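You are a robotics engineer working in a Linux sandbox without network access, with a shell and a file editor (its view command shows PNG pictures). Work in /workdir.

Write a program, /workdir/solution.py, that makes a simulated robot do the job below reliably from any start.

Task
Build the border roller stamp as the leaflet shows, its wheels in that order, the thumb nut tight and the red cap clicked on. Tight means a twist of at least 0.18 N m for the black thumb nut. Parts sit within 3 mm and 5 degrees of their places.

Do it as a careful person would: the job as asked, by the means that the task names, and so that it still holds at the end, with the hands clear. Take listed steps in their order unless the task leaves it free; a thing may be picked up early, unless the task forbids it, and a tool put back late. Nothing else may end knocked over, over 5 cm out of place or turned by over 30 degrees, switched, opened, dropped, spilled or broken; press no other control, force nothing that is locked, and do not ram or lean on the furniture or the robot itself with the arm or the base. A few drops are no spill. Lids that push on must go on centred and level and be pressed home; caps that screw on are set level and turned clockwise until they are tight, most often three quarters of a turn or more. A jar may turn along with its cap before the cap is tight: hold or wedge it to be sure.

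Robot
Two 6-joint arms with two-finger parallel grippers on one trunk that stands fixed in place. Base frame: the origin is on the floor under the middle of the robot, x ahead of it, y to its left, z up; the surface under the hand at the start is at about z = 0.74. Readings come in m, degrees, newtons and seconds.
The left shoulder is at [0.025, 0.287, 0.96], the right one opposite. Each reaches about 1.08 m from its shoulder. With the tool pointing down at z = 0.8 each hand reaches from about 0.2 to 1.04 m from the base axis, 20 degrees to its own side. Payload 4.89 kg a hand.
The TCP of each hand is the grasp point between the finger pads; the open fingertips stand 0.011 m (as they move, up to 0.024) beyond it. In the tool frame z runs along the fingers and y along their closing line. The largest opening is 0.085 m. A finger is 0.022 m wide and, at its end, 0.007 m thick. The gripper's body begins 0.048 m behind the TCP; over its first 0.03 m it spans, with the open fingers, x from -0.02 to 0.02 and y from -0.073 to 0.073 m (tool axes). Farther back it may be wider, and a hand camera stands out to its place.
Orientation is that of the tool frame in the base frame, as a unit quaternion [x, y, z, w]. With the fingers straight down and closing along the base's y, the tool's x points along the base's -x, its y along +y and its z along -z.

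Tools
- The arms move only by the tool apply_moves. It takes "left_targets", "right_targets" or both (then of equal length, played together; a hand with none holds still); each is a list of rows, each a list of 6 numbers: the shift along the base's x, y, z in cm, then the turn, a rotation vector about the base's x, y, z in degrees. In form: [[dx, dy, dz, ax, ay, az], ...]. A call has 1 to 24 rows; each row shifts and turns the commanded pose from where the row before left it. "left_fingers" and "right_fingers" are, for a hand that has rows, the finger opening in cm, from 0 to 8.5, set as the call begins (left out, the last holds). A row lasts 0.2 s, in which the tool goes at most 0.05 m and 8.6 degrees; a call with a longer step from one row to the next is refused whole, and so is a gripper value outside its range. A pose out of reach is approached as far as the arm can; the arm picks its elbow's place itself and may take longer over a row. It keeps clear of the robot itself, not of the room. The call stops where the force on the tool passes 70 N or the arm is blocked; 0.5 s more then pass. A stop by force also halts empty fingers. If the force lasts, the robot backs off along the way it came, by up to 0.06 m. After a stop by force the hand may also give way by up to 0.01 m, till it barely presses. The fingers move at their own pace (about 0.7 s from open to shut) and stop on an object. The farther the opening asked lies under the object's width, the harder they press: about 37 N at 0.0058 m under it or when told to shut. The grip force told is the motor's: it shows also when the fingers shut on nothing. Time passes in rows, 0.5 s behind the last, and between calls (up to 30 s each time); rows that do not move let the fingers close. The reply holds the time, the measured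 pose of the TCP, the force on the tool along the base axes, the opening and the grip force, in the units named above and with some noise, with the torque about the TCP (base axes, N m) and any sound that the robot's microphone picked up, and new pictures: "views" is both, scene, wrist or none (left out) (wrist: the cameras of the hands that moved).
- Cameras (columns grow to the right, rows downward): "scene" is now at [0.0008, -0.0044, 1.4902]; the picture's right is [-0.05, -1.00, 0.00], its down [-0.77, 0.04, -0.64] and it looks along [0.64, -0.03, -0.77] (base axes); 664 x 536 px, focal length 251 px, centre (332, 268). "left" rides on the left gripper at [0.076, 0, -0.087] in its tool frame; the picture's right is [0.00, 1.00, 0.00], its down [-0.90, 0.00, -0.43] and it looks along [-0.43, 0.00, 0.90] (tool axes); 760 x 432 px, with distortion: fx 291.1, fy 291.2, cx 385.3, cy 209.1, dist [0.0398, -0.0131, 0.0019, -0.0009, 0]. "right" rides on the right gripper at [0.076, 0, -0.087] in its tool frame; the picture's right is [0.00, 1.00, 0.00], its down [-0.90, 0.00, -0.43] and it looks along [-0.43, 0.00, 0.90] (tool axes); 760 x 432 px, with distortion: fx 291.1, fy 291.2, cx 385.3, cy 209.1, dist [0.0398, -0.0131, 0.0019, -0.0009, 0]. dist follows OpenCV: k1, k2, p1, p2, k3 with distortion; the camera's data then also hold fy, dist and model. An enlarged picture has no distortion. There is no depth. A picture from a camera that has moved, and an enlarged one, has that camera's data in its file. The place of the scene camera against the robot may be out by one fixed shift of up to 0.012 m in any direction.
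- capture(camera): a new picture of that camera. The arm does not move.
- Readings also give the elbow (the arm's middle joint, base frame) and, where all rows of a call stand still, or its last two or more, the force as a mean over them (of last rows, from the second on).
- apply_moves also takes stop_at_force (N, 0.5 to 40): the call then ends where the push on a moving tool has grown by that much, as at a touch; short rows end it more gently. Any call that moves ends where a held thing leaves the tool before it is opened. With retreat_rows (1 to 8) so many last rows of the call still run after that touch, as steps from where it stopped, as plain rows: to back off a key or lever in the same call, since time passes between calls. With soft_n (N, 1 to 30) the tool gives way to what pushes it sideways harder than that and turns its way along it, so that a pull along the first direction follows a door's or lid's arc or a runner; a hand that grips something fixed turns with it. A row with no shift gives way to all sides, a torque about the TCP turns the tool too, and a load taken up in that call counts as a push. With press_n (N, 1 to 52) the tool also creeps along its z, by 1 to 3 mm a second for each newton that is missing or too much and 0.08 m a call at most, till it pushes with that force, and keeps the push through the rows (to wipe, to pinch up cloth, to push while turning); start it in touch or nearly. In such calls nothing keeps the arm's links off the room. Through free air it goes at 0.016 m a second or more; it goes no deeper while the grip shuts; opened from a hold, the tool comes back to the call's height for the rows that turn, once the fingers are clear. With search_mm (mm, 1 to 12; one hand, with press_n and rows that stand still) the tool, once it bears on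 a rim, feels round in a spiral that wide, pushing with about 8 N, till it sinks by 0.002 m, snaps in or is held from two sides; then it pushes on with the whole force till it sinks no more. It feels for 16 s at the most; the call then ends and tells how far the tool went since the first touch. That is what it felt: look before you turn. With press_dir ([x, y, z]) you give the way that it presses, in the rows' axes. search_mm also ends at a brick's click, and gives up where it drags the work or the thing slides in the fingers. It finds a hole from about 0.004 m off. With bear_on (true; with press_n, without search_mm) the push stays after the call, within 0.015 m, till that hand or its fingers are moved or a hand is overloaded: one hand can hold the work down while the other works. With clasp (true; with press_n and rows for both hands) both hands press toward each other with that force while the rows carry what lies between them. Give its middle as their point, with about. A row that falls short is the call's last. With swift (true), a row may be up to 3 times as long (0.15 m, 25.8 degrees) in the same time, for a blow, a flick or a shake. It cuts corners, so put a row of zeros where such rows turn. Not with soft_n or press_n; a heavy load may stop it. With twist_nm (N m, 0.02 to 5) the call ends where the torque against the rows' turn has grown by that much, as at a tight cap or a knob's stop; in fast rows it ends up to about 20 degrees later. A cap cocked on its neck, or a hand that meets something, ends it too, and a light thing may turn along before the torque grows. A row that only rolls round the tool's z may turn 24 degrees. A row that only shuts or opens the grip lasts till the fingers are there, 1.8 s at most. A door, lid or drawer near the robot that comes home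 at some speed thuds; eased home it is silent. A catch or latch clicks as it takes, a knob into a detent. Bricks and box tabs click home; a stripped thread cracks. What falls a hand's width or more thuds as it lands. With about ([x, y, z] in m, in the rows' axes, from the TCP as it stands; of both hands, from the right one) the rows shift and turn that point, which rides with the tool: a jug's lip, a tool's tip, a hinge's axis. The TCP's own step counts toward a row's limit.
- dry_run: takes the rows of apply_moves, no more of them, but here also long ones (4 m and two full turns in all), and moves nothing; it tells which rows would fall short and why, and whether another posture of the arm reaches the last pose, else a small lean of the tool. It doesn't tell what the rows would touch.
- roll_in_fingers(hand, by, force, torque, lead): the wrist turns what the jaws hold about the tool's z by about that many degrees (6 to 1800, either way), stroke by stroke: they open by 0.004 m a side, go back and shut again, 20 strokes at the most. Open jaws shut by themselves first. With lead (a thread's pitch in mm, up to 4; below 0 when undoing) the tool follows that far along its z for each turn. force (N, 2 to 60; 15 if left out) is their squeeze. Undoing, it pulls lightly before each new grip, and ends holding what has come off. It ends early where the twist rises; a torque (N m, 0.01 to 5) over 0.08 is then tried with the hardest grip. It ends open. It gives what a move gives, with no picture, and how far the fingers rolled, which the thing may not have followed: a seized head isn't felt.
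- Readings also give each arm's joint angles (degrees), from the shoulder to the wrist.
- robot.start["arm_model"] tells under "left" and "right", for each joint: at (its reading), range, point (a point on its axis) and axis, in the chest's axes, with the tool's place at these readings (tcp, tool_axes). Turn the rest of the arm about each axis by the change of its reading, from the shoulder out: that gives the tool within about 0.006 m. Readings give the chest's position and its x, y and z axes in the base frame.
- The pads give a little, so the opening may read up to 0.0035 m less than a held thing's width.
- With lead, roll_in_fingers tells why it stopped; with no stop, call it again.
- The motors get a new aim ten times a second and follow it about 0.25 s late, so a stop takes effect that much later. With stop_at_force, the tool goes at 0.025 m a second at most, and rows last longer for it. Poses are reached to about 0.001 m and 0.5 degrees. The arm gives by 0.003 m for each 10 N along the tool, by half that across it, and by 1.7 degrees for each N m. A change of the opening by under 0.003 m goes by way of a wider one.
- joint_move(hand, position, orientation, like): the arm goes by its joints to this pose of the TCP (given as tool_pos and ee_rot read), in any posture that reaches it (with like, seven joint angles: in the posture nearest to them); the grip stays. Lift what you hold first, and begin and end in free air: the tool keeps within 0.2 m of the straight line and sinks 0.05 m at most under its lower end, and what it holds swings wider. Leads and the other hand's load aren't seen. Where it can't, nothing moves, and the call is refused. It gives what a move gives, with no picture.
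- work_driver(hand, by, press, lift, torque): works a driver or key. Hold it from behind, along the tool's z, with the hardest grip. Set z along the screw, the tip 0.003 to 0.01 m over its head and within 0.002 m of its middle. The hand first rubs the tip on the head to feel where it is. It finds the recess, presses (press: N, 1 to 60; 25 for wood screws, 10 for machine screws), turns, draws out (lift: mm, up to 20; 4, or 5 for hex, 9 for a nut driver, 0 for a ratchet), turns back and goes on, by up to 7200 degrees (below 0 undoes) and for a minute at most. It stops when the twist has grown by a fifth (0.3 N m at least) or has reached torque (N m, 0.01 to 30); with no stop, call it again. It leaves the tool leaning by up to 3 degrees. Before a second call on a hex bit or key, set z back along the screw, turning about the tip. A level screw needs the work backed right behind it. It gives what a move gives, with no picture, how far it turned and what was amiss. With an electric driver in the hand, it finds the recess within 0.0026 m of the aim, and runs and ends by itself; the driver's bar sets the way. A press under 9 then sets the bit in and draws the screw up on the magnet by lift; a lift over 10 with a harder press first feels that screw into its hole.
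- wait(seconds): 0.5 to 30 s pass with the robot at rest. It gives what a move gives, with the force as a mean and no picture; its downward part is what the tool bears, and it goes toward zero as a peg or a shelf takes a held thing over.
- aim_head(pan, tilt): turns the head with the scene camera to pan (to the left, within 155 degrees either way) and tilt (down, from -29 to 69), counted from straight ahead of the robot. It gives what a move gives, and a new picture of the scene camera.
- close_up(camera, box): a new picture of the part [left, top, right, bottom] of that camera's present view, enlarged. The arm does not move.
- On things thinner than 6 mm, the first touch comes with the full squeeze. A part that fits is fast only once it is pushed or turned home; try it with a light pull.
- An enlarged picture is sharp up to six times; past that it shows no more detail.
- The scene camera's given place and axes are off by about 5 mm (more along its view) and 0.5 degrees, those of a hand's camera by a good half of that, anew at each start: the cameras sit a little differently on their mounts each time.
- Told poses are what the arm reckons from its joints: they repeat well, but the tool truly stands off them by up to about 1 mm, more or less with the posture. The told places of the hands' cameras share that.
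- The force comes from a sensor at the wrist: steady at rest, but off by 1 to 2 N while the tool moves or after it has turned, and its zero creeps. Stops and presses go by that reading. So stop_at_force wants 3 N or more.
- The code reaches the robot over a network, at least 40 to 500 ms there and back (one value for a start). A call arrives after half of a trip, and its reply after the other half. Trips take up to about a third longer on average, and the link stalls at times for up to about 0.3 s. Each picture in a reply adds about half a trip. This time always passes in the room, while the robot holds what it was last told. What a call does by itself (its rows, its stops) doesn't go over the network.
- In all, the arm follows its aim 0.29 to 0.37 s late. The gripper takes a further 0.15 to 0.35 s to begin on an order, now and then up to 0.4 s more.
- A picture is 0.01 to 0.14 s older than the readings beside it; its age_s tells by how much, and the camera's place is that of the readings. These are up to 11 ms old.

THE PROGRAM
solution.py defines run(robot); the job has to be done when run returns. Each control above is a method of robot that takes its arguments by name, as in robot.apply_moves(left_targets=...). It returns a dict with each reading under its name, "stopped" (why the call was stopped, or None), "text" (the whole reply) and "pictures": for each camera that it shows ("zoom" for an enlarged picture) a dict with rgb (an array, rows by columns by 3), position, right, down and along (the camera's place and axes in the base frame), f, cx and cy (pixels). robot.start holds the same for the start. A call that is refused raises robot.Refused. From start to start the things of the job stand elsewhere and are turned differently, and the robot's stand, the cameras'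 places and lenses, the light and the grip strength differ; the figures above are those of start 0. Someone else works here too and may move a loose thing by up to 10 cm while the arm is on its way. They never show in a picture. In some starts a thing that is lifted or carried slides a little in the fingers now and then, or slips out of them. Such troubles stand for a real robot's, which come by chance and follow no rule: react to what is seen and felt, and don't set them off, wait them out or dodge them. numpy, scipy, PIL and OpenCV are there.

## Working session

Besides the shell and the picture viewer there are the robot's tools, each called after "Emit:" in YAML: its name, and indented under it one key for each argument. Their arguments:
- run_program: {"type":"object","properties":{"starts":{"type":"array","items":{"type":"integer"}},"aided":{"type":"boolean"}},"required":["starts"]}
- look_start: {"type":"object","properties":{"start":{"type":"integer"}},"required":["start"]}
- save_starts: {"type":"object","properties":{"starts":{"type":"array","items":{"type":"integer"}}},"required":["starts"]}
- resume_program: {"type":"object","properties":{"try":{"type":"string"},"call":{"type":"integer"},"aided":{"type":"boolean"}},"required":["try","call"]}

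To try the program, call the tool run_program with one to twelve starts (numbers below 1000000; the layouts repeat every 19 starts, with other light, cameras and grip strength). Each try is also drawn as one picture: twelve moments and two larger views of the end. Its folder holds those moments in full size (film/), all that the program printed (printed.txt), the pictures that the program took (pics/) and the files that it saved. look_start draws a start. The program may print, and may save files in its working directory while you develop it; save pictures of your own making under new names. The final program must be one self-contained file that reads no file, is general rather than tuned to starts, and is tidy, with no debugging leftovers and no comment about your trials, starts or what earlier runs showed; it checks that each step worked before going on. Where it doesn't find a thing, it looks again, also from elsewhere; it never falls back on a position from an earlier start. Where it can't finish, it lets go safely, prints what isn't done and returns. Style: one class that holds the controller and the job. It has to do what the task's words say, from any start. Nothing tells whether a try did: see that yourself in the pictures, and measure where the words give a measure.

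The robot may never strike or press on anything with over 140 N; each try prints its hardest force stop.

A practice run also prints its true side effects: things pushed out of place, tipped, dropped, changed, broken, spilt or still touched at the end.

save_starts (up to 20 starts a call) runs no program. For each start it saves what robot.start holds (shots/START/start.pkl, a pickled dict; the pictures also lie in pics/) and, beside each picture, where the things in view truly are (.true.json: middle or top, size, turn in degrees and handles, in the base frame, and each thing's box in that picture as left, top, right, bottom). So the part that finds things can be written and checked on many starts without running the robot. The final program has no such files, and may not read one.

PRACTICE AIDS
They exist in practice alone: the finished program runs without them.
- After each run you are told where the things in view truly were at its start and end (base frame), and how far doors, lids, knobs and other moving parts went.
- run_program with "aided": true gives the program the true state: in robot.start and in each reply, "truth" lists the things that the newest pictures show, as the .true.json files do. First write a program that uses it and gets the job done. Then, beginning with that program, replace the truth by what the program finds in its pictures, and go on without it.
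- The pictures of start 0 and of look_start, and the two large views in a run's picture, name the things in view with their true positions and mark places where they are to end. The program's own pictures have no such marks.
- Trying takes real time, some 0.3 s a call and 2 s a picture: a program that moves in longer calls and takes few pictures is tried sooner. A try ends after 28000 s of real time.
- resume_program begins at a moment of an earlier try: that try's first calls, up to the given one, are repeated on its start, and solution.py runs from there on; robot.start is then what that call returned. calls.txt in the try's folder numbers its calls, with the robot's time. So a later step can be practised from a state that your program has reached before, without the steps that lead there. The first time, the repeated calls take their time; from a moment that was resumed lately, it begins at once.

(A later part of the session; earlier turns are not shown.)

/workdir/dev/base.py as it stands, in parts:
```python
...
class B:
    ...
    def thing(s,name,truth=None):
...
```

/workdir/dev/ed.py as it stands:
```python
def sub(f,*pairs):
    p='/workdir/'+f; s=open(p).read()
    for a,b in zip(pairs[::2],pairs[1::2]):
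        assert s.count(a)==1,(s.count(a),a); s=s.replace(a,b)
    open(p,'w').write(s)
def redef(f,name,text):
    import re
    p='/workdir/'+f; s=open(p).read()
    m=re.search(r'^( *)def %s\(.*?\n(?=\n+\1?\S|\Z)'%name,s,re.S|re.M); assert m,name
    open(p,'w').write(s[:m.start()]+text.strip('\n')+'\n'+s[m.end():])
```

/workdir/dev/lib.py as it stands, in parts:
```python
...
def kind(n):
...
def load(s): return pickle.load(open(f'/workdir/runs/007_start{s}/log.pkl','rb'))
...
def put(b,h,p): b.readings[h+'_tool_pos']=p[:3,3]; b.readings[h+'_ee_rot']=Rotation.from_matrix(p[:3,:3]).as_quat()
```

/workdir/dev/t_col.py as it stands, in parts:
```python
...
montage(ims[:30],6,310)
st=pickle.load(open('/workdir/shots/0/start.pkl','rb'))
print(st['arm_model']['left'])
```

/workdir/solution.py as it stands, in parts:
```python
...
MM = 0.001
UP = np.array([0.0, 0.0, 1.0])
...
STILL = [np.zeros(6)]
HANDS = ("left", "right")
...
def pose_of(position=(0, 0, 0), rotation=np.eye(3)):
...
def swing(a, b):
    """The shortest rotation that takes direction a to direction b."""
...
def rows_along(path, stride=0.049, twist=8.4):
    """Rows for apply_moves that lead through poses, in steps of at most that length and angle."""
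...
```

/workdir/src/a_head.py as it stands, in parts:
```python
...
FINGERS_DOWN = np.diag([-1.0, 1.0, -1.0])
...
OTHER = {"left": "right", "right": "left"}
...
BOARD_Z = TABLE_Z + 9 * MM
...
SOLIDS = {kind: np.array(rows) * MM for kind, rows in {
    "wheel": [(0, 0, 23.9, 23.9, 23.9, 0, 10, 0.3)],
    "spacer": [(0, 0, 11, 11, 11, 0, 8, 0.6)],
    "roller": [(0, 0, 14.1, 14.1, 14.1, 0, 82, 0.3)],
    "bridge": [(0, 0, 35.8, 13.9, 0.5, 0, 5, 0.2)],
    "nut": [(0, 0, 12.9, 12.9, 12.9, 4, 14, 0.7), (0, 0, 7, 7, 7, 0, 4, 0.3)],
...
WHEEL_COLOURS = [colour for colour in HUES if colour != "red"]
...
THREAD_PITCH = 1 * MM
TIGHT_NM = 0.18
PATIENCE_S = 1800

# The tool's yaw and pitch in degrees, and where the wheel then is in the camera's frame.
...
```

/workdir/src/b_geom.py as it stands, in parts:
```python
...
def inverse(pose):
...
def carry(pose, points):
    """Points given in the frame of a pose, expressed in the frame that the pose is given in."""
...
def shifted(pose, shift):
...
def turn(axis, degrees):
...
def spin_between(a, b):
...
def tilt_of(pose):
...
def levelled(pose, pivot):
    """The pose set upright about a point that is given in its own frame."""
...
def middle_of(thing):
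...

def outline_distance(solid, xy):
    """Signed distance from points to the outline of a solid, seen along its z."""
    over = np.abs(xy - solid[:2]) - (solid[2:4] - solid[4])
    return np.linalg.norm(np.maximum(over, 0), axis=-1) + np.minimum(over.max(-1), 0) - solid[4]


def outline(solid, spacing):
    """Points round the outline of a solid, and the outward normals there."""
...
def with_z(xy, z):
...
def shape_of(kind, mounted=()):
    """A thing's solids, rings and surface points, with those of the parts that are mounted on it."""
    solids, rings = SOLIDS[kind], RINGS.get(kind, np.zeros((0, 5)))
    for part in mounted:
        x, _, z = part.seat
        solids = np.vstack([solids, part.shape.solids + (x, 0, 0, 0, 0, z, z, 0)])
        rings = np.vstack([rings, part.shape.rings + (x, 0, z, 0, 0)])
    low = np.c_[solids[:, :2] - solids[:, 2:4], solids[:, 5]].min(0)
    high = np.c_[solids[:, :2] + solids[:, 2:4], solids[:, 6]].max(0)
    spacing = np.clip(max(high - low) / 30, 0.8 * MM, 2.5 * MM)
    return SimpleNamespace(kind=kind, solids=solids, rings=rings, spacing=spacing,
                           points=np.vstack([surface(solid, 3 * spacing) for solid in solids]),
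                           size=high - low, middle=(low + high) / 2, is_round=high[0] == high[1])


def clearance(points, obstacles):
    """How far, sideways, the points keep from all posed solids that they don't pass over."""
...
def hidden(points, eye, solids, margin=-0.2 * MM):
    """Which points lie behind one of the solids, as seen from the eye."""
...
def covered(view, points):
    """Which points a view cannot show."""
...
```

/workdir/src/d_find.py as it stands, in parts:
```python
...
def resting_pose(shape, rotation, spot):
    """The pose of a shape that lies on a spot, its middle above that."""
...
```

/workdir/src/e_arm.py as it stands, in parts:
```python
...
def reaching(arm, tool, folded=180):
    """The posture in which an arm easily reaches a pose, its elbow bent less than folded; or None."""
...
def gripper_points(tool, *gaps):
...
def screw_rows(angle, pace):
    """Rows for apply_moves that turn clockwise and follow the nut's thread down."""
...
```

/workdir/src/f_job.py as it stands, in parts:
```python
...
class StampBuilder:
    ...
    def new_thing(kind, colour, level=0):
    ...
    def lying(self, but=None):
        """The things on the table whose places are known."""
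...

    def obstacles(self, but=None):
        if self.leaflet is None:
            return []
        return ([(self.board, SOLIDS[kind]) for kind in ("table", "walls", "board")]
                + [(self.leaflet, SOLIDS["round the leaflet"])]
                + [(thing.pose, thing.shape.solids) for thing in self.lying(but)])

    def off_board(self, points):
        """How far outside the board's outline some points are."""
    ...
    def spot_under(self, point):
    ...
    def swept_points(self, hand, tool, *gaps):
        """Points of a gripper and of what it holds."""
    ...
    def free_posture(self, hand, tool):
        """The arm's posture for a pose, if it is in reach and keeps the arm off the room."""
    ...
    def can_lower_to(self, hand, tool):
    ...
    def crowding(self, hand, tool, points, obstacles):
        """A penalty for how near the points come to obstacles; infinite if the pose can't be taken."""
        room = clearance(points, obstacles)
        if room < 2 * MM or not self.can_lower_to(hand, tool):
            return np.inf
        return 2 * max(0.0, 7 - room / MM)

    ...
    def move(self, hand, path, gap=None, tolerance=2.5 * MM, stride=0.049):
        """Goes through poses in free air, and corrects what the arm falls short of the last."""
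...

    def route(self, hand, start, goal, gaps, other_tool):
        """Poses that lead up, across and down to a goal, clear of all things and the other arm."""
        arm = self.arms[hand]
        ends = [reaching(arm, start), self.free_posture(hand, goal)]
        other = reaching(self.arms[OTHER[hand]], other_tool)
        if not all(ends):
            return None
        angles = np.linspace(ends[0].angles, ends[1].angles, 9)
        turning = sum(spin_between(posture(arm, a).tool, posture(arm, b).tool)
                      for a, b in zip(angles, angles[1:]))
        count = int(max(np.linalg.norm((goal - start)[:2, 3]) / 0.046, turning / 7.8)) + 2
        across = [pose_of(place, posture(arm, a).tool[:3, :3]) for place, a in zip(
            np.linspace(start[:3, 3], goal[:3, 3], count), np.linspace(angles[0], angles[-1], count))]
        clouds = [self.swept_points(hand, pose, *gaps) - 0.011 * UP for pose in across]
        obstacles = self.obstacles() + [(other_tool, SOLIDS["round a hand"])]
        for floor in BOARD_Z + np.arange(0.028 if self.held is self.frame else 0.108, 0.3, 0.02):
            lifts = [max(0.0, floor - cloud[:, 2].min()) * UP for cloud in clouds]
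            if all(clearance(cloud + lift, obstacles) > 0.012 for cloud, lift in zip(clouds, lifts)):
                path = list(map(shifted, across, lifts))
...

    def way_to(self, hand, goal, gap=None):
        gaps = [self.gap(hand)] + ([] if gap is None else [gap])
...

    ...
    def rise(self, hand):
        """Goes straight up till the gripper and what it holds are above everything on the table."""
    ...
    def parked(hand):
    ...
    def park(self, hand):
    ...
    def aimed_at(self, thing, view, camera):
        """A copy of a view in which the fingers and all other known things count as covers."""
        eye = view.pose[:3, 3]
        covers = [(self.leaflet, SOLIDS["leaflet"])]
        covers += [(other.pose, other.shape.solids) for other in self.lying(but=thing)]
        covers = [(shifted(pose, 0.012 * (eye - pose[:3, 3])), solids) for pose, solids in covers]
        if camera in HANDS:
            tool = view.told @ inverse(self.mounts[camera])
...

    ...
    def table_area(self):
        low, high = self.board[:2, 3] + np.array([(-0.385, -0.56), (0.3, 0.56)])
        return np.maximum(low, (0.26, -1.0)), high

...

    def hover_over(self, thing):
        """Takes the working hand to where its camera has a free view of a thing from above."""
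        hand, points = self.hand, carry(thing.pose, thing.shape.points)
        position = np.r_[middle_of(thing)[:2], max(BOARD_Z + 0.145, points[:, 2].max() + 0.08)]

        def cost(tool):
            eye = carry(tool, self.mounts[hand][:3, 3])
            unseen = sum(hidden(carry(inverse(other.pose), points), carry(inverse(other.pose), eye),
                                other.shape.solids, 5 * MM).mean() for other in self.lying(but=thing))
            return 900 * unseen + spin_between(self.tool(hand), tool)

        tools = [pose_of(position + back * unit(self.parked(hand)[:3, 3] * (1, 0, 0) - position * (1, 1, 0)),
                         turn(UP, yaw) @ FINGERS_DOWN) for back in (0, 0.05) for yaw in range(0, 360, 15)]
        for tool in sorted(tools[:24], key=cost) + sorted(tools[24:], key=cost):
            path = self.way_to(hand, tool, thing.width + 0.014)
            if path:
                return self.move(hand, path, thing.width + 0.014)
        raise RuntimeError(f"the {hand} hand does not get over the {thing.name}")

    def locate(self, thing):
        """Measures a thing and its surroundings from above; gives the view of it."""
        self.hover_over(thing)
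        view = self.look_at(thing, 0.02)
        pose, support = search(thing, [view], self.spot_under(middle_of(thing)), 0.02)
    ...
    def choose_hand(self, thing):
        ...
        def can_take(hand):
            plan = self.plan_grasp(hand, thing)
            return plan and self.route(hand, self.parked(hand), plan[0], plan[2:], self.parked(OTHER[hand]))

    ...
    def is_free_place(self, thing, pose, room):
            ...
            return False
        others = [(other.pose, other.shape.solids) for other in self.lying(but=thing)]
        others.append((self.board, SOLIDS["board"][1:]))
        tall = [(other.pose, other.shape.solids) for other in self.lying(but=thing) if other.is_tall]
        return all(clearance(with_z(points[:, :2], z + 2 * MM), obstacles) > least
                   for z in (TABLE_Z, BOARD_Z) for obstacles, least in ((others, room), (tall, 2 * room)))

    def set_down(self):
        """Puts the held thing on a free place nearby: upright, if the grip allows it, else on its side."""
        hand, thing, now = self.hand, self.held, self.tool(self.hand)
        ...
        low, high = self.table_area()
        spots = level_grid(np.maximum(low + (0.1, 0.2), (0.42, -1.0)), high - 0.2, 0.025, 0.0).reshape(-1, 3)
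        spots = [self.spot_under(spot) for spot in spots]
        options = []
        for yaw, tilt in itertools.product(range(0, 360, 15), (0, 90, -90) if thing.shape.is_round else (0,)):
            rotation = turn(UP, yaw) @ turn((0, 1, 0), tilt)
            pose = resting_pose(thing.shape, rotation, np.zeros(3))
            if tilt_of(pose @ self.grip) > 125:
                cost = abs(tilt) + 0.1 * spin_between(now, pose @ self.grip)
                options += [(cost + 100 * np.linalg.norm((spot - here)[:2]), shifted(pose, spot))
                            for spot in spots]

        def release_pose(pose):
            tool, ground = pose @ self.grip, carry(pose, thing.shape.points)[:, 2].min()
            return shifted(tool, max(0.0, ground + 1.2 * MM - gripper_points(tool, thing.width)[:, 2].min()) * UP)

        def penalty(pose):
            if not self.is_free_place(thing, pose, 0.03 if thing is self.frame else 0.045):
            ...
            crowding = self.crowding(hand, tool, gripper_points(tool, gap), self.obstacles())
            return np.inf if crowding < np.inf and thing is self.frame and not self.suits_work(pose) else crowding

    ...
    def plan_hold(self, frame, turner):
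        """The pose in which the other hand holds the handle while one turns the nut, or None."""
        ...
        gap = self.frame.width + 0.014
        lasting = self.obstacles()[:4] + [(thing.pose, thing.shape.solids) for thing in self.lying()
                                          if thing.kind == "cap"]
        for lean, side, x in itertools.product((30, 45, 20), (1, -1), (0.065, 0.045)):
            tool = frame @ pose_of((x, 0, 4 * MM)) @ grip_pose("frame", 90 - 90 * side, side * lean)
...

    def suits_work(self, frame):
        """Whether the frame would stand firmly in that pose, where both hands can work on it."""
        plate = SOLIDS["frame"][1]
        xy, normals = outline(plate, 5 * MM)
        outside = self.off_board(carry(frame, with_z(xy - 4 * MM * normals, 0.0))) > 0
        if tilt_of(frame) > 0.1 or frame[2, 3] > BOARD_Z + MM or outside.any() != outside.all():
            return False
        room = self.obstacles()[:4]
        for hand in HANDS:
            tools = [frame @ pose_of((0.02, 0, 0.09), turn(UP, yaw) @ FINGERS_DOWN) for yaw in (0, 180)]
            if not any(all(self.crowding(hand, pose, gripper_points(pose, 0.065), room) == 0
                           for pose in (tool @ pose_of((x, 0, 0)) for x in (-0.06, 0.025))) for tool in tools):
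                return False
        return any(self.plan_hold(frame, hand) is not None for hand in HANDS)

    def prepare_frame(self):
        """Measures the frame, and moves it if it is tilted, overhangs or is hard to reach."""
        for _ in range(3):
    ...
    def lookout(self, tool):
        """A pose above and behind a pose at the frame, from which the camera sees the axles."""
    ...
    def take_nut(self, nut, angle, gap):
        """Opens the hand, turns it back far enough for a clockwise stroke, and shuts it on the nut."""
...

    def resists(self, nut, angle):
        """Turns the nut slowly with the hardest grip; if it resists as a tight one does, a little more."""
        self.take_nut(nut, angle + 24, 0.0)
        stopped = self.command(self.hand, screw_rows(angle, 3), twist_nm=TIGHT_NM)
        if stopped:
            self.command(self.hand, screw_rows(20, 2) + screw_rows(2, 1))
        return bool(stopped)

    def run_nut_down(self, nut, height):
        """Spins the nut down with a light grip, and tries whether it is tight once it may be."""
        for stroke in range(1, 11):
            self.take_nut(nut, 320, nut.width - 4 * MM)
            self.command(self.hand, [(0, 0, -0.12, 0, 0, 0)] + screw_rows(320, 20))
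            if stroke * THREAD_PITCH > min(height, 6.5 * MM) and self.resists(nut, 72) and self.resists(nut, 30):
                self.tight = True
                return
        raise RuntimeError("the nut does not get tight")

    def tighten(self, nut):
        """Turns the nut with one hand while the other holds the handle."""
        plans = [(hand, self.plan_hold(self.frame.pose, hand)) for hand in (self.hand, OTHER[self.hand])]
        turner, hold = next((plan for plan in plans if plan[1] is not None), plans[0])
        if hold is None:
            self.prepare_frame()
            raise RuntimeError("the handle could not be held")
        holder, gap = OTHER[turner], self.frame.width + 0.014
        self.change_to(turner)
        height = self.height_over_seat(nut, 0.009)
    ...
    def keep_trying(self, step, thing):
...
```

View /workdir/runs/012_start8/film.png

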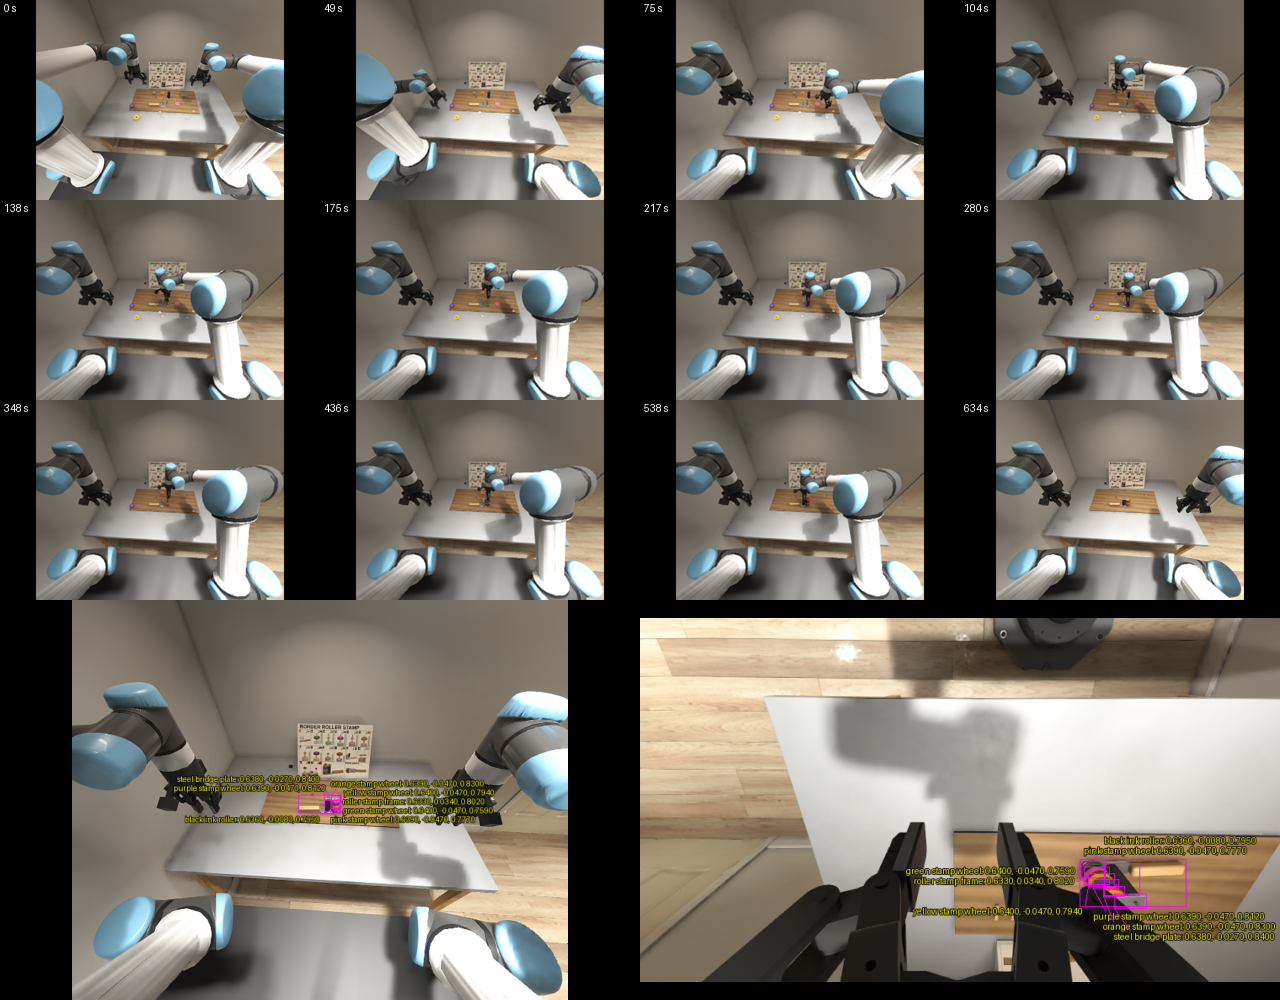

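```bash
cd /workdir && grep -E "X stair" runs/012_start6/dev.txt runs/012_start24/dev.txt; grep "turn -22" runs/012_start4/dev.txt | cut -c1-30; cat > dev/x_tq.py <<'E'

def run(robot):
    np.set_printoptions(precision=2, suppress=True, linewidth=200)
    R = dict(robot.start); out = open('dev.txt', 'w'); T = {}
    tool = lambda h: pose_of(R[h + '_tool_pos'], Rotation.from_quat(R[h + '_ee_rot']).as_matrix())
    h = max(HANDS, key=lambda h: R[h + '_tool_pos'][2]); P = np.array(R[h + '_tool_pos'])
    def upd(r):
        R.update(r)
        for t in r.get('truth') or []:
            for k in ('nut', 'frame'):
                if k in t['name']: T[k] = t
        return r
    def go(rows, gap=None, **k):
        if gap is not None: k[h + '_fingers'] = gap
        rows = np.round(rows, 3).tolist()
        for i in range(0, len(rows), 24):
            r = upd(robot.apply_moves(**{h + '_targets': rows[i:i + 24]}, **k))
            if r['stopped']: log('  >', r['stopped'][:70]); break
    def log(*a): print(*a, file=out); out.flush()
    def st():
        return (f"rel {(T['nut']['yaw'] - T['frame']['yaw']) % 360:.0f} fy {T['frame']['yaw']:.0f}" if len(T) == 2 else '') + f" F {R[h + '_ft_force']} Tz {R[h + '_ft_torque'][2]} g {R[h + '_grip_force']} gap {R[h + '_finger_gap']}"
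    def to(dz=0.0, gap=None):
        r = tool(h)[:3, :3]; go(rows_along([tool(h), pose_of(P + dz * MM * UP, swing(r[:, 2], -UP) @ r)]) + STILL, gap)
    def take(angle, gap=0.0):
        go(STILL * 2, 3.6); back = max(0.0, angle + 10 - R[f"{h} joints allow a turn about the tool's z of"][0]); n = int(back / 23) + 1
        go([(0, 0, 0, 0, 0, back / n)] * n); to(); go(STILL * 2, gap)
    Z = lambda *a: [(0, 0, 0, 0, 0, -x) for x in a]
    def loosen(a=32):
        take(0); go(Z(-8) * (a // 8)); log('  loosened', st()[:8])
    def done(tag):
        s = st(); go(STILL * 2, 3.6); log(tag, s, 'open', st()[:8], R[h + '_ft_torque'][2])
    EXPERIMENT
E
cat > /tmp/x1.py <<'E'
    loosen(40); take(100, 3.0)
    for k in range(11):
        go(STILL * 2, 0.0); z = R[h + '_ft_torque'][2]; go(Z(2, 2)); done(f'inc z0 {z}')
    take(300); go(Z(24) * 11 + Z(12, 6, 2)); done('fast120')
    loosen(); take(300)
    try: go(Z(70) * 3 + Z(40, 20, 8, 2), swift=True)
    except robot.Refused as e: log(str(e)[:150]); go(Z(25.5) * 10 + Z(12, 6, 2), swift=True)
    done('swift')
    loosen(); take(300, 3.2); go(Z(24) * 11 + Z(12, 6, 2), 0.0); done('closing')
    loosen(); take(130); r = upd(robot.roll_in_fingers(hand=h, by=90, force=60, torque=0.6, lead=1)); log('roll60', st(), r['stopped'])
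    loosen(); take(130); go(Z(12, -2) * 10 + Z(6, 2)); done('vibrate')
    loosen(); take(130); a = [0, 0, -0.0195]; x = tool(h)[:3, 0]
    go([np.r_[0, 0, 0, 2 * x]] * 3, about=a); log('  ', st()); a = (P + a - tool(h)[:3, 3]).tolist(); go(Z(6) * 14 + Z(3, 1), about=a); done('wedge')
    loosen(); take(130); y = tool(h)[:3, 1]
    go([np.r_[0.12 * y, 0, 0, 0]] * 2); log('  ', st()); go(Z(6) * 14 + Z(3, 1), about=(-0.0024 * y).tolist()); done('side')
    for gap, f, pace in ((2.2, 52, 6), (2.2, 52, 16)):
        loosen(); take(130, 3.6); to(13); go(STILL * 2, gap); go([(0, 0, -0.15, 0, 0, 0)] * 6, stop_at_force=6)
        go(STILL * 8, press_n=f); log('  ', st(), (tool(h)[2, 3] - P[2]) / MM); go(Z(pace) * (96 // pace) + Z(3, 1), press_n=f); log('top', gap, f, pace, st()); go(STILL * 8, press_n=1); to(13); go(STILL * 2, 3.6); log('  ', st()[:8]); to()
E
python3 - <<'E'
import glob
s=''.join(open(f).read() for f in sorted(glob.glob('/workdir/src/[a-e]*.py')))+open('/workdir/dev/x_tq.py').read().replace('    EXPERIMENT\n',open('/tmp/x1.py').read())
open('/workdir/solution.py','w').write(s); compile(s,'s','exec')
E
sed -n 355,365p runs/012_start6/calls.txt
```

```text
runs/012_start6/dev.txt: 791.4 #353    X stair
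runs/012_start24/dev.txt: 712.4 #330    X stair
 632.1 #315     turn -22 {} re
 641.4 #321     turn -22 {} re
355 794.2 s apply_moves
356 795.6 s apply_moves
357 797.4 s apply_moves
358 799.6 s apply_moves
359 801.4 s apply_moves
360 802.5 s apply_moves
361 803.8 s apply_moves
362 805.7 s apply_moves
363 811.9 s apply_moves
364 816.4 s apply_moves
365 818.1 s apply_moves
```

Emit:
resume_program:
  try: "012_start6"
  call: 353
  aided: true

```text
start 6: the program ran to its end; ended at 1065 s after 152 calls; force stops 0; side effects: roller frame is still touched; picture: runs/013_start6/film.png
truly, at the start (base frame, m): roller stamp frame middle [0.664, -0.037, 0.802], turned 46.0 degrees; green stamp wheel middle [0.747, 0.291, 0.754], turned -117.0 degrees; white spacer ring middle [0.527, -0.167, 0.744], turned 108.0 degrees; pink stamp wheel middle [0.895, 0.0, 0.754], turned 72.0 degrees; white spacer ring middle [0.769, -0.306, 0.753], turned -103.0 degrees; yellow stamp wheel middle [0.769, 0.212, 0.754], turned -76.0 degrees; white spacer ring middle [0.91, -0.243, 0.753], turned 41.0 degrees; purple stamp wheel middle [0.937, 0.269, 0.75], turned -92.0 degrees; white spacer ring middle [0.625, -0.167, 0.753], turned -120.0 degrees; orange stamp wheel middle [0.596, 0.142, 0.753], turned -90.0 degrees; black ink roller middle [0.822, 0.105, 0.79], turned 18.0 degrees; steel bridge plate middle [0.83, -0.23, 0.759], turned -90.0 degrees; black thumb nut middle [0.845, -0.311, 0.756], turned 112.0 degrees; red axle cap middle [0.893, -0.072, 0.754], turned -13.0 degrees; roller project board middle [0.76, -0.015, 0.748], turned -90.0 degrees
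truly, at the end (base frame, m): roller stamp frame middle [0.675, -0.022, 0.802], turned 59.0 degrees; green stamp wheel middle [0.634, -0.092, 0.759], turned -57.0 degrees; white spacer ring middle [0.633, -0.092, 0.803], turned 167.0 degrees; pink stamp wheel middle [0.633, -0.092, 0.777], turned 86.0 degrees; white spacer ring middle [0.633, -0.092, 0.786], turned -105.0 degrees; yellow stamp wheel middle [0.633, -0.092, 0.795], turned -12.0 degrees; white spacer ring middle [0.633, -0.092, 0.821], turned 100.0 degrees; purple stamp wheel middle [0.633, -0.092, 0.812], turned -20.0 degrees; white spacer ring middle [0.634, -0.092, 0.768], turned -95.0 degrees; orange stamp wheel middle [0.633, -0.092, 0.83], turned -6.0 degrees; black ink roller middle [0.654, -0.058, 0.795], turned 17.0 degrees; steel bridge plate middle [0.643, -0.075, 0.84], turned -122.0 degrees; black thumb nut middle [0.633, -0.092, 0.85], turned 74.0 degrees; roller project board middle [0.76, -0.015, 0.748], turned -90.0 degrees; roller stamp leaflet middle [1.035, -0.015, 0.873], turned -90.0 degrees
```

```bash
cd /workdir; cat runs/013_start6/dev.txt | cut -c1-170
```

```text
  loosened rel 68 f
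inc z0 0.07 rel 65 fy 60 F [0.1, 0.0, 0.4] Tz 0.04 g 22.8 gap 0.0256 open rel 65 f 0.01
inc z0 0.06 rel 61 fy 60 F [0.8, 0.4, 0.4] Tz 0.07 g 22.6 gap 0.0256 open rel 61 f 0.03
inc z0 0.02 rel 57 fy 60 F [-1.1, 0.3, 0.9] Tz 0.07 g 23.2 gap 0.0256 open rel 57 f 0.0
inc z0 0.04 rel 53 fy 60 F [0.2, 0.0, -0.2] Tz 0.07 g 22.7 gap 0.0256 open rel 53 f 0.01
inc z0 0.0 rel 49 fy 60 F [0.2, 0.1, 0.1] Tz 0.1 g 22.6 gap 0.0256 open rel 49 f 0.02
inc z0 -0.01 rel 45 fy 60 F [-0.5, 0.4, 0.2] Tz 0.15 g 22.8 gap 0.0256 open rel 45 f 0.01
inc z0 0.04 rel 41 fy 60 F [-0.2, 0.3, 0.2] Tz 0.16 g 22.8 gap 0.0256 open rel 41 f 0.02
inc z0 0.03 rel 37 fy 60 F [-0.7, -0.3, 1.0] Tz 0.16 g 22.6 gap 0.0256 open rel 37 f 0.01
inc z0 0.0 rel 34 fy 60 F [0.1, 0.2, 0.1] Tz 0.18 g 23.0 gap 0.0256 open rel 34 f -0.01
inc z0 0.0 rel 32 fy 60 F [-0.9, -0.5, 0.2] Tz 0.25 g 23.6 gap 0.0256 open rel 32 f -0.01
inc z0 -0.02 rel 30 fy 60 F [-0.2, -0.3, 0.3] Tz 0.2 g 23.2 gap 0.0256 open rel 30 f 0.01
fast120 rel 20 fy 60 F [-1.7, -0.5, 0.4] Tz 0.1 g 22.8 gap 0.0259 open rel 20 f -0.04
  loosened rel 21 f
row 1 steps farther than a row can; nothing moved
swift rel 17 fy 59 F [-1.2, -0.1, 0.2] Tz 0.13 g 23.1 gap 0.0256 open rel 17 f -0.03
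  loosened rel 17 f
closing rel 15 fy 60 F [-1.7, -0.9, 0.1] Tz 0.11 g 23.1 gap 0.0259 open rel 15 f -0.01
  loosened rel 15 f
roll60 rel 15 fy 60 F [-0.8, -0.4, 0.2] Tz -0.02 g 0.1 gap 0.0387 None
  loosened rel 15 f
vibrate rel 14 fy 60 F [-1.0, -0.2, 0.4] Tz 0.1 g 23.4 gap 0.0259 open rel 14 f -0.04
  loosened rel 15 f
   rel 15 fy 60 F [0.1, -0.8, 2.9] Tz 0.05 g 22.7 gap 0.0264
wedge rel 14 fy 60 F [-0.8, -0.4, 2.4] Tz 0.21 g 23.0 gap 0.0264 open rel 14 f -0.02
  loosened rel 15 f
   rel 14 fy 60 F [-0.7, -3.7, 0.9] Tz 0.05 g 22.7 gap 0.0259
side rel 14 fy 60 F [-3.8, -1.4, 0.4] Tz 0.24 g 23.1 gap 0.0256 open rel 14 f -0.04
  loosened rel 14 f
  > stopped in row 6 (right hand): the force on the tool changed by as muc
   rel 15 fy 60 F [-7.7, -1.7, 51.7] Tz 0.08 g 7.7 gap 0.0243 7.800000000000029
  > stopped in row 14 (right hand): the held thing left the tool; the comm
top 2.2 52 6 rel 15 fy 59 F [-0.6, 0.5, 3.6] Tz -0.08 g 0.3 gap 0.0211
   rel 15 f
  loosened rel 15 f
  > stopped in row 6 (right hand): the force on the tool changed by as muc
   rel 14 fy 60 F [-8.4, -1.0, 50.9] Tz -0.13 g 12.2 gap 0.0259 7.499999999999951
  > stopped in row 8 (right hand): the held thing left the tool; the comma
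top 2.2 52 16 rel 15 fy 59 F [-4.5, -0.6, 6.9] Tz -0.05 g 4.1 gap 0.0771
   rel 15 f
```

```bash
cd /workdir/dev && cat > /tmp/e.py <<'E'
from ed import *
D='src/d_find.py'; J='src/f_job.py'
sub('src/a_head.py',"TIGHT_NM = 0.18\n","TIGHT_NM = 0.18\nSLIP_NM_PER_N = 0.008  # the twist that the fingers can slowly put on the nut, for each newton of grip\n")
redef(J,'resists','''
    def resists(self, nut, angle):
        """Turns the nut slowly with the hardest grip; if it resists as a tight one does, a little more."""
        self.take_nut(nut, angle + 24, 0.0)
        stopped = self.command(self.hand, screw_rows(angle, 3), twist_nm=min(TIGHT_NM, self.slip_twist()))
        if stopped:
            self.command(self.hand, screw_rows(20, 2) + screw_rows(2, 1))
        return bool(stopped)

    def slip_twist(self):
        return SLIP_NM_PER_N * max(15.0, self.readings[f"{self.hand}_grip_force"])
''')
redef(J,'run_nut_down','''
    def run_nut_down(self, nut, height):
        """Spins the nut down with a light grip, and tries whether it is tight once it may be.

        A weak hand ends with fast strokes: fingers that slip fast twist harder than slow ones.
        """
        for stroke in range(1, 11):
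            self.take_nut(nut, 320, nut.width - 4 * MM)
            self.command(self.hand, [(0, 0, -0.12, 0, 0, 0)] + screw_rows(320, 20))
            may_be_down = stroke * THREAD_PITCH > min(height, 6.5 * MM)
            if may_be_down and self.resists(nut, 72) and self.resists(nut, 30):
                break
        else:
            raise RuntimeError("the nut does not get tight")
        for _ in range(3 if self.slip_twist() < 1.4 * TIGHT_NM else 0):
            self.take_nut(nut, 290, 0.0)
            self.command(self.hand, [(0, 0, 0, 0, 0, -angle) for angle in [24] * 11 + [12, 6, 2]])
        self.tight = True
''')
s=open('/workdir/'+J).read()
s=s.replace('''    def route(self, hand, start, goal, gaps, other_tool):
''','''    def leg(self, hand, start, goal, gaps, other_tool):
''')
open('/workdir/'+J,'w').write(s)
sub(J,"    def way_to(self,",'''    def route(self, hand, start, goal, gaps, other_tool):
        """Poses that lead to a goal: directly, or else by way of places where the arm has more room."""
        def roomy(pose):
            lift = BOARD_Z + 0.13 - self.swept_points(hand, pose, *gaps)[:, 2].min()
            return shifted(pose, (np.clip(pose[0, 3], 0.52, 0.7) - pose[0, 3], 0, max(lift, 0.0)))

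        for stops in ([], [roomy(start), roomy(goal)], [roomy(start), self.parked(hand), roomy(goal)]):
            legs = [self.leg(hand, a, b, gaps, other_tool) for a, b in zip([start] + stops, stops + [goal])]
            if all(legs):
                return sum(legs, [])
        return None

    def way_to(self,''')
redef(J,'hover_over','''
    def hover_over(self, thing):
        """Takes the working hand to where its camera has a free view of a thing, from above if it can."""
        hand, points, place = self.hand, carry(thing.pose, thing.shape.points), middle_of(thing)
        height = max(BOARD_Z + 0.145, points[:, 2].max() + 0.08) - place[2]
        outwards = np.cross(place - self.arms[hand].points[0], UP)

        def cost(tool):
            eye = carry(tool, self.mounts[hand][:3, 3])
            unseen = sum(hidden(carry(inverse(pose), points), carry(inverse(pose), eye), solids, 5 * MM).mean()
                         for pose, solids in self.covers(but=thing))
            return 900 * unseen + 20 * (180 - tilt_of(tool)) + spin_between(self.tool(hand), tool)

        rotations = [turn(outwards, lean) @ turn(UP, yaw) @ FINGERS_DOWN
                     for lean in (0, 18, -18, 35) for yaw in range(0, 360, 15)]
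        tools = [pose_of(place + rotation[:, 2] * height / rotation[2, 2], rotation) for rotation in rotations]
        for tool in sorted(tools, key=cost):
            clear = clearance(gripper_points(tool, 0.085), self.obstacles()) > 0.012
            path = clear and self.free_posture(hand, tool) and self.way_to(hand, tool, thing.width + 0.014)
            if path:
                return self.move(hand, path, thing.width + 0.014)
        raise RuntimeError(f"the {hand} hand does not get over the {thing.name}")
''')
sub(J,"""        covers = [(self.leaflet, SOLIDS["leaflet"])]
        covers += [(other.pose, other.shape.solids) for other in self.lying(but=thing)]
        covers = [(shifted(pose, 0.012 * (eye - pose[:3, 3])), solids) for pose, solids in covers]
""","""        covers = [(shifted(pose, 0.012 * (eye - pose[:3, 3])), solids) for pose, solids in self.covers(thing)]
""",
"    def obstacles(self, but=None):",'''    def covers(self, but=None):
        """The posed solids of all that may hide a thing from a camera."""
        return [(self.leaflet, SOLIDS["leaflet"])] + posed(self.lying(but))

    def obstacles(self, but=None):''',
"""                + [(self.leaflet, SOLIDS["round the leaflet"])]
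                + [(thing.pose, thing.shape.solids) for thing in self.lying(but)])
""","""                + [(self.leaflet, SOLIDS["round the leaflet"])] + posed(self.lying(but)))
""",
"""        if room < 2 * MM or not self.can_lower_to(hand, tool):
""","""        if room < 2 * MM or clearance(points + 0.13 * UP, obstacles) < 0.014 or not self.can_lower_to(hand, tool):
""",
"np.array([(-0.385, -0.56), (0.3, 0.56)])","np.array([(-0.385, -0.58), (0.37, 0.58)])",
"""        others = [(other.pose, other.shape.solids) for other in self.lying(but=thing)]
        others.append((self.board, SOLIDS["board"][1:]))
        tall = [(other.pose, other.shape.solids) for other in self.lying(but=thing) if other.is_tall]
""","""        others = posed(self.lying(but=thing)) + [(self.board, SOLIDS["board"][1:])]
        tall = posed(other for other in self.lying(but=thing) if other.is_tall)
""",
"""        lasting = self.obstacles()[:4] + [(thing.pose, thing.shape.solids) for thing in self.lying()
                                          if thing.kind == "cap"]
""","""        lasting = self.obstacles()[:4] + posed(thing for thing in self.lying() if thing.kind == "cap")
""",
"high - 0.2, 0.025, 0.0)","high - (0.27, 0.2), 0.025, 0.0)",
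"""        for yaw, tilt in itertools.product(range(0, 360, 15), (0, 90, -90) if thing.shape.is_round else (0,)):
""","""        tilts = [0] + [90, -90] * thing.shape.is_round + [10, -10, 20, -20] * (thing.kind in ("nut", "cap"))
        for yaw, tilt in itertools.product(range(0, 360, 15), tilts):
""",
"""            if tilt_of(pose @ self.grip) > 125:
                cost = abs(tilt) + 0.1 * spin_between(now, pose @ self.grip)
""","""            if tilt_of(pose @ self.grip) > 125:
                drop = (release_pose(pose) - pose @ self.grip)[2, 3]
                cost = abs(tilt) + 5 * drop / MM + 0.1 * spin_between(now, pose @ self.grip)
                cost += 40 * (1 + rotation[0, 2]) * (abs(tilt) == 90)
""",
"""
        def release_pose(pose):
            tool, ground = pose @ self.grip, carry(pose, thing.shape.points)[:, 2].min()
            return shifted(tool, max(0.0, ground + 1.2 * MM - gripper_points(tool, thing.width)[:, 2].min()) * UP)
""","",
"""        spots = [self.spot_under(spot) for spot in spots]
""","""        spots = [self.spot_under(spot) for spot in spots]

        def release_pose(pose):
            tool, ground = pose @ self.grip, carry(pose, thing.shape.points)[:, 2].min()
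            return shifted(tool, max(0.0, ground + 1.2 * MM - gripper_points(tool, thing.width)[:, 2].min()) * UP)

""",
"""on a free place nearby: upright, if the grip allows it, else on its side.""","""on a free place: upright if the grip allows, else with its top to the robot.""")
sub('src/b_geom.py',"def outline_distance(",'''def posed(things):
    return [(thing.pose, thing.shape.solids) for thing in things]


def outline_distance(''')
E
python3 - < /tmp/e.py; cat > t_mock.py <<'E'
from lib import *
import lib, copy
def layout(seed, b):
    rng=np.random.default_rng(seed); U=rng.uniform
    b.board=pose_of((U(.65,.77),U(-.07,.05),.74),turn(UP,U(-2,2)))
    b.leaflet=resting_pose(shape_of('leaflet'),b.board[:3,:3]@turn(UP,-90)@turn((1,0,0),60),carry(b.board,(U(.245,.275),U(-.05,.05),0)))
    for level,c in enumerate(WHEEL_COLOURS): b.loose+=[b.new_thing('wheel',c,level),b.new_thing('spacer','grey',level)]
    b.loose[-1:]=itertools.starmap(b.new_thing,(("roller","black"),("bridge","grey"),("nut","black"),("cap","red")))
    b.loose[-3].pose=b.board@pose_of((.07,-.215,.017),turn(UP,-90))
    for th in [b.frame]+b.loose:
        while th.pose is None:
            xy=b.board[:2,3]+((U(-.22,.12),U(-.3,.3)) if th is b.frame else (U(-.32,.33),U(-.46,.46)))
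            if not .4<np.hypot(*xy)<1.04 or xy[0]<.34: continue
            tilt=90*(th.kind in('nut','cap','roller') and U()<SIDEP); R=turn(UP,U(0,360))@turn((0,1,0),tilt)
            p=resting_pose(th.shape,R,b.spot_under(xy)); pts=carry(p,th.shape.points); o=b.off_board(pts)
            if o.min()<0 and pts[:,2].min()<.745:
                if th.kind in('wheel','spacer'):
                    e=np.array([b.off_board(np.r_[xy+d,0])-b.off_board(np.r_[xy,0]) for d in np.eye(2)*1e-4]+[0]); R=turn(np.cross(UP,e),17 if th.kind=='wheel' else 45)
                    p=resting_pose(th.shape,R,b.spot_under(xy))
                elif th is b.frame: p=shifted(p,.009*UP)
                else: continue
            pts=carry(p,th.shape.points)
            if min(clearance(with_z(pts[:,:2],z),posed(b.lying())+[(b.board,SOLIDS['board'][1:])]) for z in(.743,.752,.76))<GAP: continue
            l=pts-b.leaflet[:3,3]
            if ((abs(l[:,1])<.21+.025)&(l[:,0]>-.075-.025)).any(): continue
            th.pose=p
    for th in [b.frame]+b.loose: th.true=th.pose
class Mock(StampBuilder):
    def command(s,hand,rows,gap=None,**k):
        r=s.readings; t=s.tool(hand)
        if gap is not None:
            r[hand+'_finger_gap']=min(gap,.085); r[hand+'_grip_force']=0
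            if gap==0: r[hand+'_finger_gap']=(s.target if hand==s.hand else s.frame).width; r[hand+'_grip_force']=30
        for i,row in enumerate(np.array(rows,float)):
            if not row.any(): continue
            t=pose_of(t[:3,3]+row[:3]/100,cv2.Rodrigues(np.radians(row[3:]))[0]@t[:3,:3])
            if i%3==0:
                if not reaching(s.arms[hand],t): s.note.add('unreachable row')
                if clearance(s.swept_points(hand,t,s.gap(hand)),[(s.leaflet,SOLIDS['round the leaflet']),(s.board,SOLIDS['walls'])]+posed(x for x in s.lying(s.target) if x is not s.frame))<-.001: s.note.add('COLLISION '+s.target.name)
        put(s,hand,t)
    def locate(s,th):
        s.target=th; s.hover_over(th); th.pose=th.true
        v=s.lenses[s.hand]; v.told=v.pose=s.tool(s.hand)@s.mounts[s.hand]; c=covered(s.aimed_at(th,v,s.hand),carry(th.pose,th.shape.points)).mean()
        if c>.3: s.note.add(f'{th.name} covered {c:.1f}')
    def look_at(s,th,*a):
        v=s.lenses[s.hand]; v.told=v.pose=s.tool(s.hand)@s.mounts[s.hand]; c=covered(s.aimed_at(th,v,s.hand),carry(th.pose,th.shape.points)).mean()
        if c>.5: s.note.add(f'{th.name} covered2 {c:.1f}')
    def refresh(s,*a): return True
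    def measure_grip(s): pass
    def measure_frame(s,*a): pass
    def survey(s):
        s.park(s.hand)
        for th in [s.frame]+s.loose:
            if th is not s.held and not th.on_frame: th.pose=th.true
    def set_down(s):
        th=s.held; g=s.grip; super().set_down(); t=tilt_of(th.pose); drop=((s.tool(s.hand)@inverse(g))-th.pose)[2,3]
        if t<45: th.pose=resting_pose(th.shape,levelled(th.pose,th.shape.middle)[:3,:3],s.spot_under(middle_of(th)))
        th.true=th.pose; s.ev.append(f'{th.kind[:3]}↓{t:.0f}°{drop/MM:.0f}')
    def height_over_seat(s,part,e):
        s.rise(s.hand); s.snapped=True; above=s.frame.pose@pose_of(part.seat)
        for tool in sorted([s.lookout(above@pose_of(rotation=turn(UP,y)@FINGERS_DOWN)) for y in range(0,360,90)],key=lambda t:spin_between(s.tool(s.hand),t))[:3]:
            p=s.way_to(s.hand,tool)
            if p: s.move(s.hand,p); return 0
        raise RuntimeError('no look')
    def run_nut_down(s,*a): s.tight=True
lib.fit=lambda sh,p,*a,**k:(p,1.0)
SIDEP=.3; GAP=.015
def make(seed):
    class R: Refused=ZeroDivisionError; start=pickle.load(open('/workdir/shots/0/start.pkl','rb'))
    b=Mock(R); b.note=set(); b.ev=[]; layout(seed,b); b.target=b.frame
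    for h in HANDS: put(b,h,b.parked(h))
    return b
def play(b):
    lib.print=lambda t: 'anew' in t or b.ev.append(t[18:-1])
    b.keep_trying(b.prepare_frame,b.frame)
    for part in list(b.loose): b.keep_trying(functools.partial(b.install,part),part)
if __name__=='__main__':
  for seed in range(*map(int,sys.argv[1:3])) if len(sys.argv)==3 else map(int,sys.argv[1].split(',')):
    b=make(seed); t0=time.time()
    try: play(b); res='ok'
    except RuntimeError as e: res=f'FAIL {e} @{(b.target.true[:3,3]*1000).round()} tilt {tilt_of(b.target.true):.0f}'; pickle.dump({k:v for k,v in vars(b).items() if k not in('robot','lenses')},open(f'/tmp/mock{seed}.pkl','wb'))
    print(seed,'%.0fs'%(time.time()-t0),res,'|',', '.join(f'{e}'+(f' x{b.ev.count(e)}' if b.ev.count(e)>1 else '') for e in dict.fromkeys(b.ev)),b.note or '',flush=True)
E
export OMP_NUM_THREADS=1 OPENBLAS_NUM_THREADS=1; (timeout 560 python3 t_mock.py 0 20 > /tmp/s0.txt 2>&1 & timeout 560 python3 t_mock.py 20 40 > /tmp/s1.txt 2>&1; wait); cat /tmp/s[01].txt | cut -c1-330
```

```text
Traceback (most recent call last):
  File "/workdir/dev/t_mock.py", line 80, in <module>
    try: play(b); res='ok'
         ~~~~^^^
  File "/workdir/dev/t_mock.py", line 75, in play
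    b.keep_trying(b.prepare_frame,b.frame)
    ~~~~~~~~~~~~~^^^^^^^^^^^^^^^^^^^^^^^^^
  File "/workdir/src/f_job.py", line 843, in keep_trying
    return step()
  File "/workdir/src/f_job.py", line 608, in prepare_frame
    self.set_down()
    ~~~~~~~~~~~~~^^
  File "/workdir/dev/t_mock.py", line 56, in set_down
    th=s.held; g=s.grip; super().set_down(); t=tilt_of(th.pose); drop=((s.tool(s.hand)@inverse(g))-th.pose)[2,3]
                         ~~~~~~~~~~~~~~~~^^
  File "/workdir/src/f_job.py", line 540, in set_down
    tilts = [0] + [90, -90] * thing.shape.is_round + [10, -10, 20, -20] * (thing.kind in ("nut", "cap"))
                  ~~~~~~~~~~^~~~~~~~~~~~~~~~~~~~~~
TypeError: can't multiply sequence by non-int of type 'numpy.bool'
Traceback (most recent call last):
  File "/workdir/dev/t_mock.py", line 80, in <module>
    try: play(b); res='ok'
         ~~~~^^^
  File "/workdir/dev/t_mock.py", line 75, in play
    b.keep_trying(b.prepare_frame,b.frame)
    ~~~~~~~~~~~~~^^^^^^^^^^^^^^^^^^^^^^^^^
  File "/workdir/src/f_job.py", line 843, in keep_trying
    return step()
  File "/workdir/src/f_job.py", line 608, in prepare_frame
    self.set_down()
    ~~~~~~~~~~~~~^^
  File "/workdir/dev/t_mock.py", line 56, in set_down
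    th=s.held; g=s.grip; super().set_down(); t=tilt_of(th.pose); drop=((s.tool(s.hand)@inverse(g))-th.pose)[2,3]
                         ~~~~~~~~~~~~~~~~^^
  File "/workdir/src/f_job.py", line 540, in set_down
    tilts = [0] + [90, -90] * thing.shape.is_round + [10, -10, 20, -20] * (thing.kind in ("nut", "cap"))
                  ~~~~~~~~~~^~~~~~~~~~~~~~~~~~~~~~
TypeError: can't multiply sequence by non-int of type 'numpy.bool'
```

```bash
cd /workdir/dev && sed -i 's/is_round=high\[0\] == high\[1\])/is_round=bool(high[0] == high[1]))/' ../src/b_geom.py; export OMP_NUM_THREADS=1 OPENBLAS_NUM_THREADS=1; (timeout 560 python3 t_mock.py 0 20 > /tmp/s0.txt 2>&1 & timeout 560 python3 t_mock.py 20 40 > /tmp/s1.txt 2>&1; wait); cat /tmp/s[01].txt | cut -c1-330 | tail -42
```

```text
0 44s ok | fra↓0°0, nut↓10°1, nut↓0°0 {'unreachable row'}
1 41s ok | fra↓0°-0, rol↓0°0, nut↓10°1 
2 32s ok | cap↓90°0, cap↓20°4 
3 39s ok | nut↓10°1 
4 28s ok | cap↓20°4 
5 35s ok | fra↓0°-0, cap↓20°4 
6 57s ok |  
7 36s ok | fra↓0°0, rol↓90°0, rol↓0°0, cap↓20°4 
8 58s ok | nut↓10°1 
9 38s ok | fra↓0°0 
20 70s FAIL the left arm has no clear way @[420. 280. 740.] tilt 0 | fra↓0°-0, left arm has no clear way x9, whe↓0°0 x9 
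21 59s ok | fra↓0°0, nut↓90°0, nut↓10°1 
22 42s ok | fra↓0°0 
23 98s ok | fra↓0°-0, cap↓90°0, cap↓20°5 
24 34s ok | cap↓20°5 
25 17s FAIL no look @[ 428. -322.  740.] tilt 0 | fra↓0°0, ook x8, right arm has no clear way 
26 35s ok | nut↓20°2, cap↓90°-0, cap↓20°5 
27 70s ok |  
28 36s ok | fra↓0°0, nut↓10°1 
29 62s ok | fra↓0°0, nut↓20°3, cap↓90°-0, cap↓20°4, cap↓0°-0 
```

```bash
cd /workdir/dev && cat > /tmp/e.py <<'E'
from ed import *
J='src/f_job.py'
redef(J,'suits_work','''
    def suits_work(self, frame):
        """Whether the frame would stand firmly in that pose, where both hands can work on it."""
        xy, normals = outline(SOLIDS["frame"][1], 5 * MM)
        outside = self.off_board(carry(frame, with_z(xy - 4 * MM * normals, 0.0))) > 0
        if tilt_of(frame) > 0.1 or frame[2, 3] > BOARD_Z + MM or outside.any() != outside.all():
            return False

        def can_work(hand, yaw):
            tools = [frame @ pose_of((0.02, 0, 0.09), turn(UP, yaw) @ FINGERS_DOWN) @ pose_of((x, 0, 0))
                     for x in (-0.07, 0.04)]
            return all(self.crowding(hand, tool, gripper_points(tool, 0.065), self.fixtures()) == 0
                       and self.gets_to(hand, shifted(tool, 0.12 * UP), 0.085) for tool in tools)

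        return (all(can_work(hand, 0) or can_work(hand, 180) for hand in HANDS)
                and any(self.plan_hold(frame, hand) is not None for hand in HANDS))
''')
redef(J,'obstacles','''
    def fixtures(self):
        return ([(self.board, SOLIDS[kind]) for kind in ("table", "walls", "board")]
                + [(self.leaflet, SOLIDS["round the leaflet"])])

    def obstacles(self, but=None):
        return [] if self.leaflet is None else self.fixtures() + posed(self.lying(but))
''')
sub(J,"self.obstacles()[:4] + posed","self.fixtures() + posed",
"self.route(hand, self.parked(hand), plan[0], plan[2:], self.parked(OTHER[hand]))","self.gets_to(hand, plan[0], plan[2])",
"    def way_to(self,",'''    def gets_to(self, hand, goal, gap):
        """Whether a hand has a way to a goal when both hands are parked."""
        return bool(self.route(hand, self.parked(hand), goal, [gap], self.parked(OTHER[hand])))

    def way_to(self,''')
sub('dev/t_mock.py',"s.note.add('unreachable row')","s.note.add(f'unreachable {hand} {t[:3,3]} {t[:3,2]}')")
E
python3 - < /tmp/e.py;export OMP_NUM_THREADS=1 OPENBLAS_NUM_THREADS=1; (timeout 570 python3 t_mock.py 0,20,10,11,12,13,14,15,16,17,18,19 > /tmp/s0.txt 2>&1 & timeout 570 python3 t_mock.py 25,30,31,32,33,34,35,36,37,38,39,40 > /tmp/s1.txt 2>&1; wait); cat /tmp/s[01].txt | cut -c1-330 | tail -42
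```

```text
0 71s ok | fra↓0°0, nut↓10°1, nut↓0°0 {'unreachable right [ 0.98 -0.29  0.93] [ 0.14  0.22 -0.97]'}
20 57s FAIL the red cap must be gripped anew @[425. 354. 747.] tilt 90 | fra↓0°-0, rol↓0°-0, cap↓90°0 x9 
10 181s FAIL the fingers do not get at the orange wheel @[993. 227. 740.] tilt 0 | fingers do not get at the orange wheel x9 
11 57s FAIL the nut must be gripped anew @[ 477. -388.  753.] tilt 90 | nut↓90°0 x9 
12 45s ok | fra↓0°0, cap↓0°0 
13 53s ok | fra↓0°-0 
14 52s ok | fra↓0°0, nut↓90°0, nut↓10°1 
15 53s ok | fra↓0°-0 
25 53s ok | fra↓0°0, rol↓0°-0 
30 49s ok | fra↓0°0, nut↓10°1 
31 189s ok | fra↓0°-0, cap↓0°0 x2 
32 154s ok | fra↓0°-0, rol↓0°0, nut↓10°1 
33 45s ok | fra↓0°0 
```

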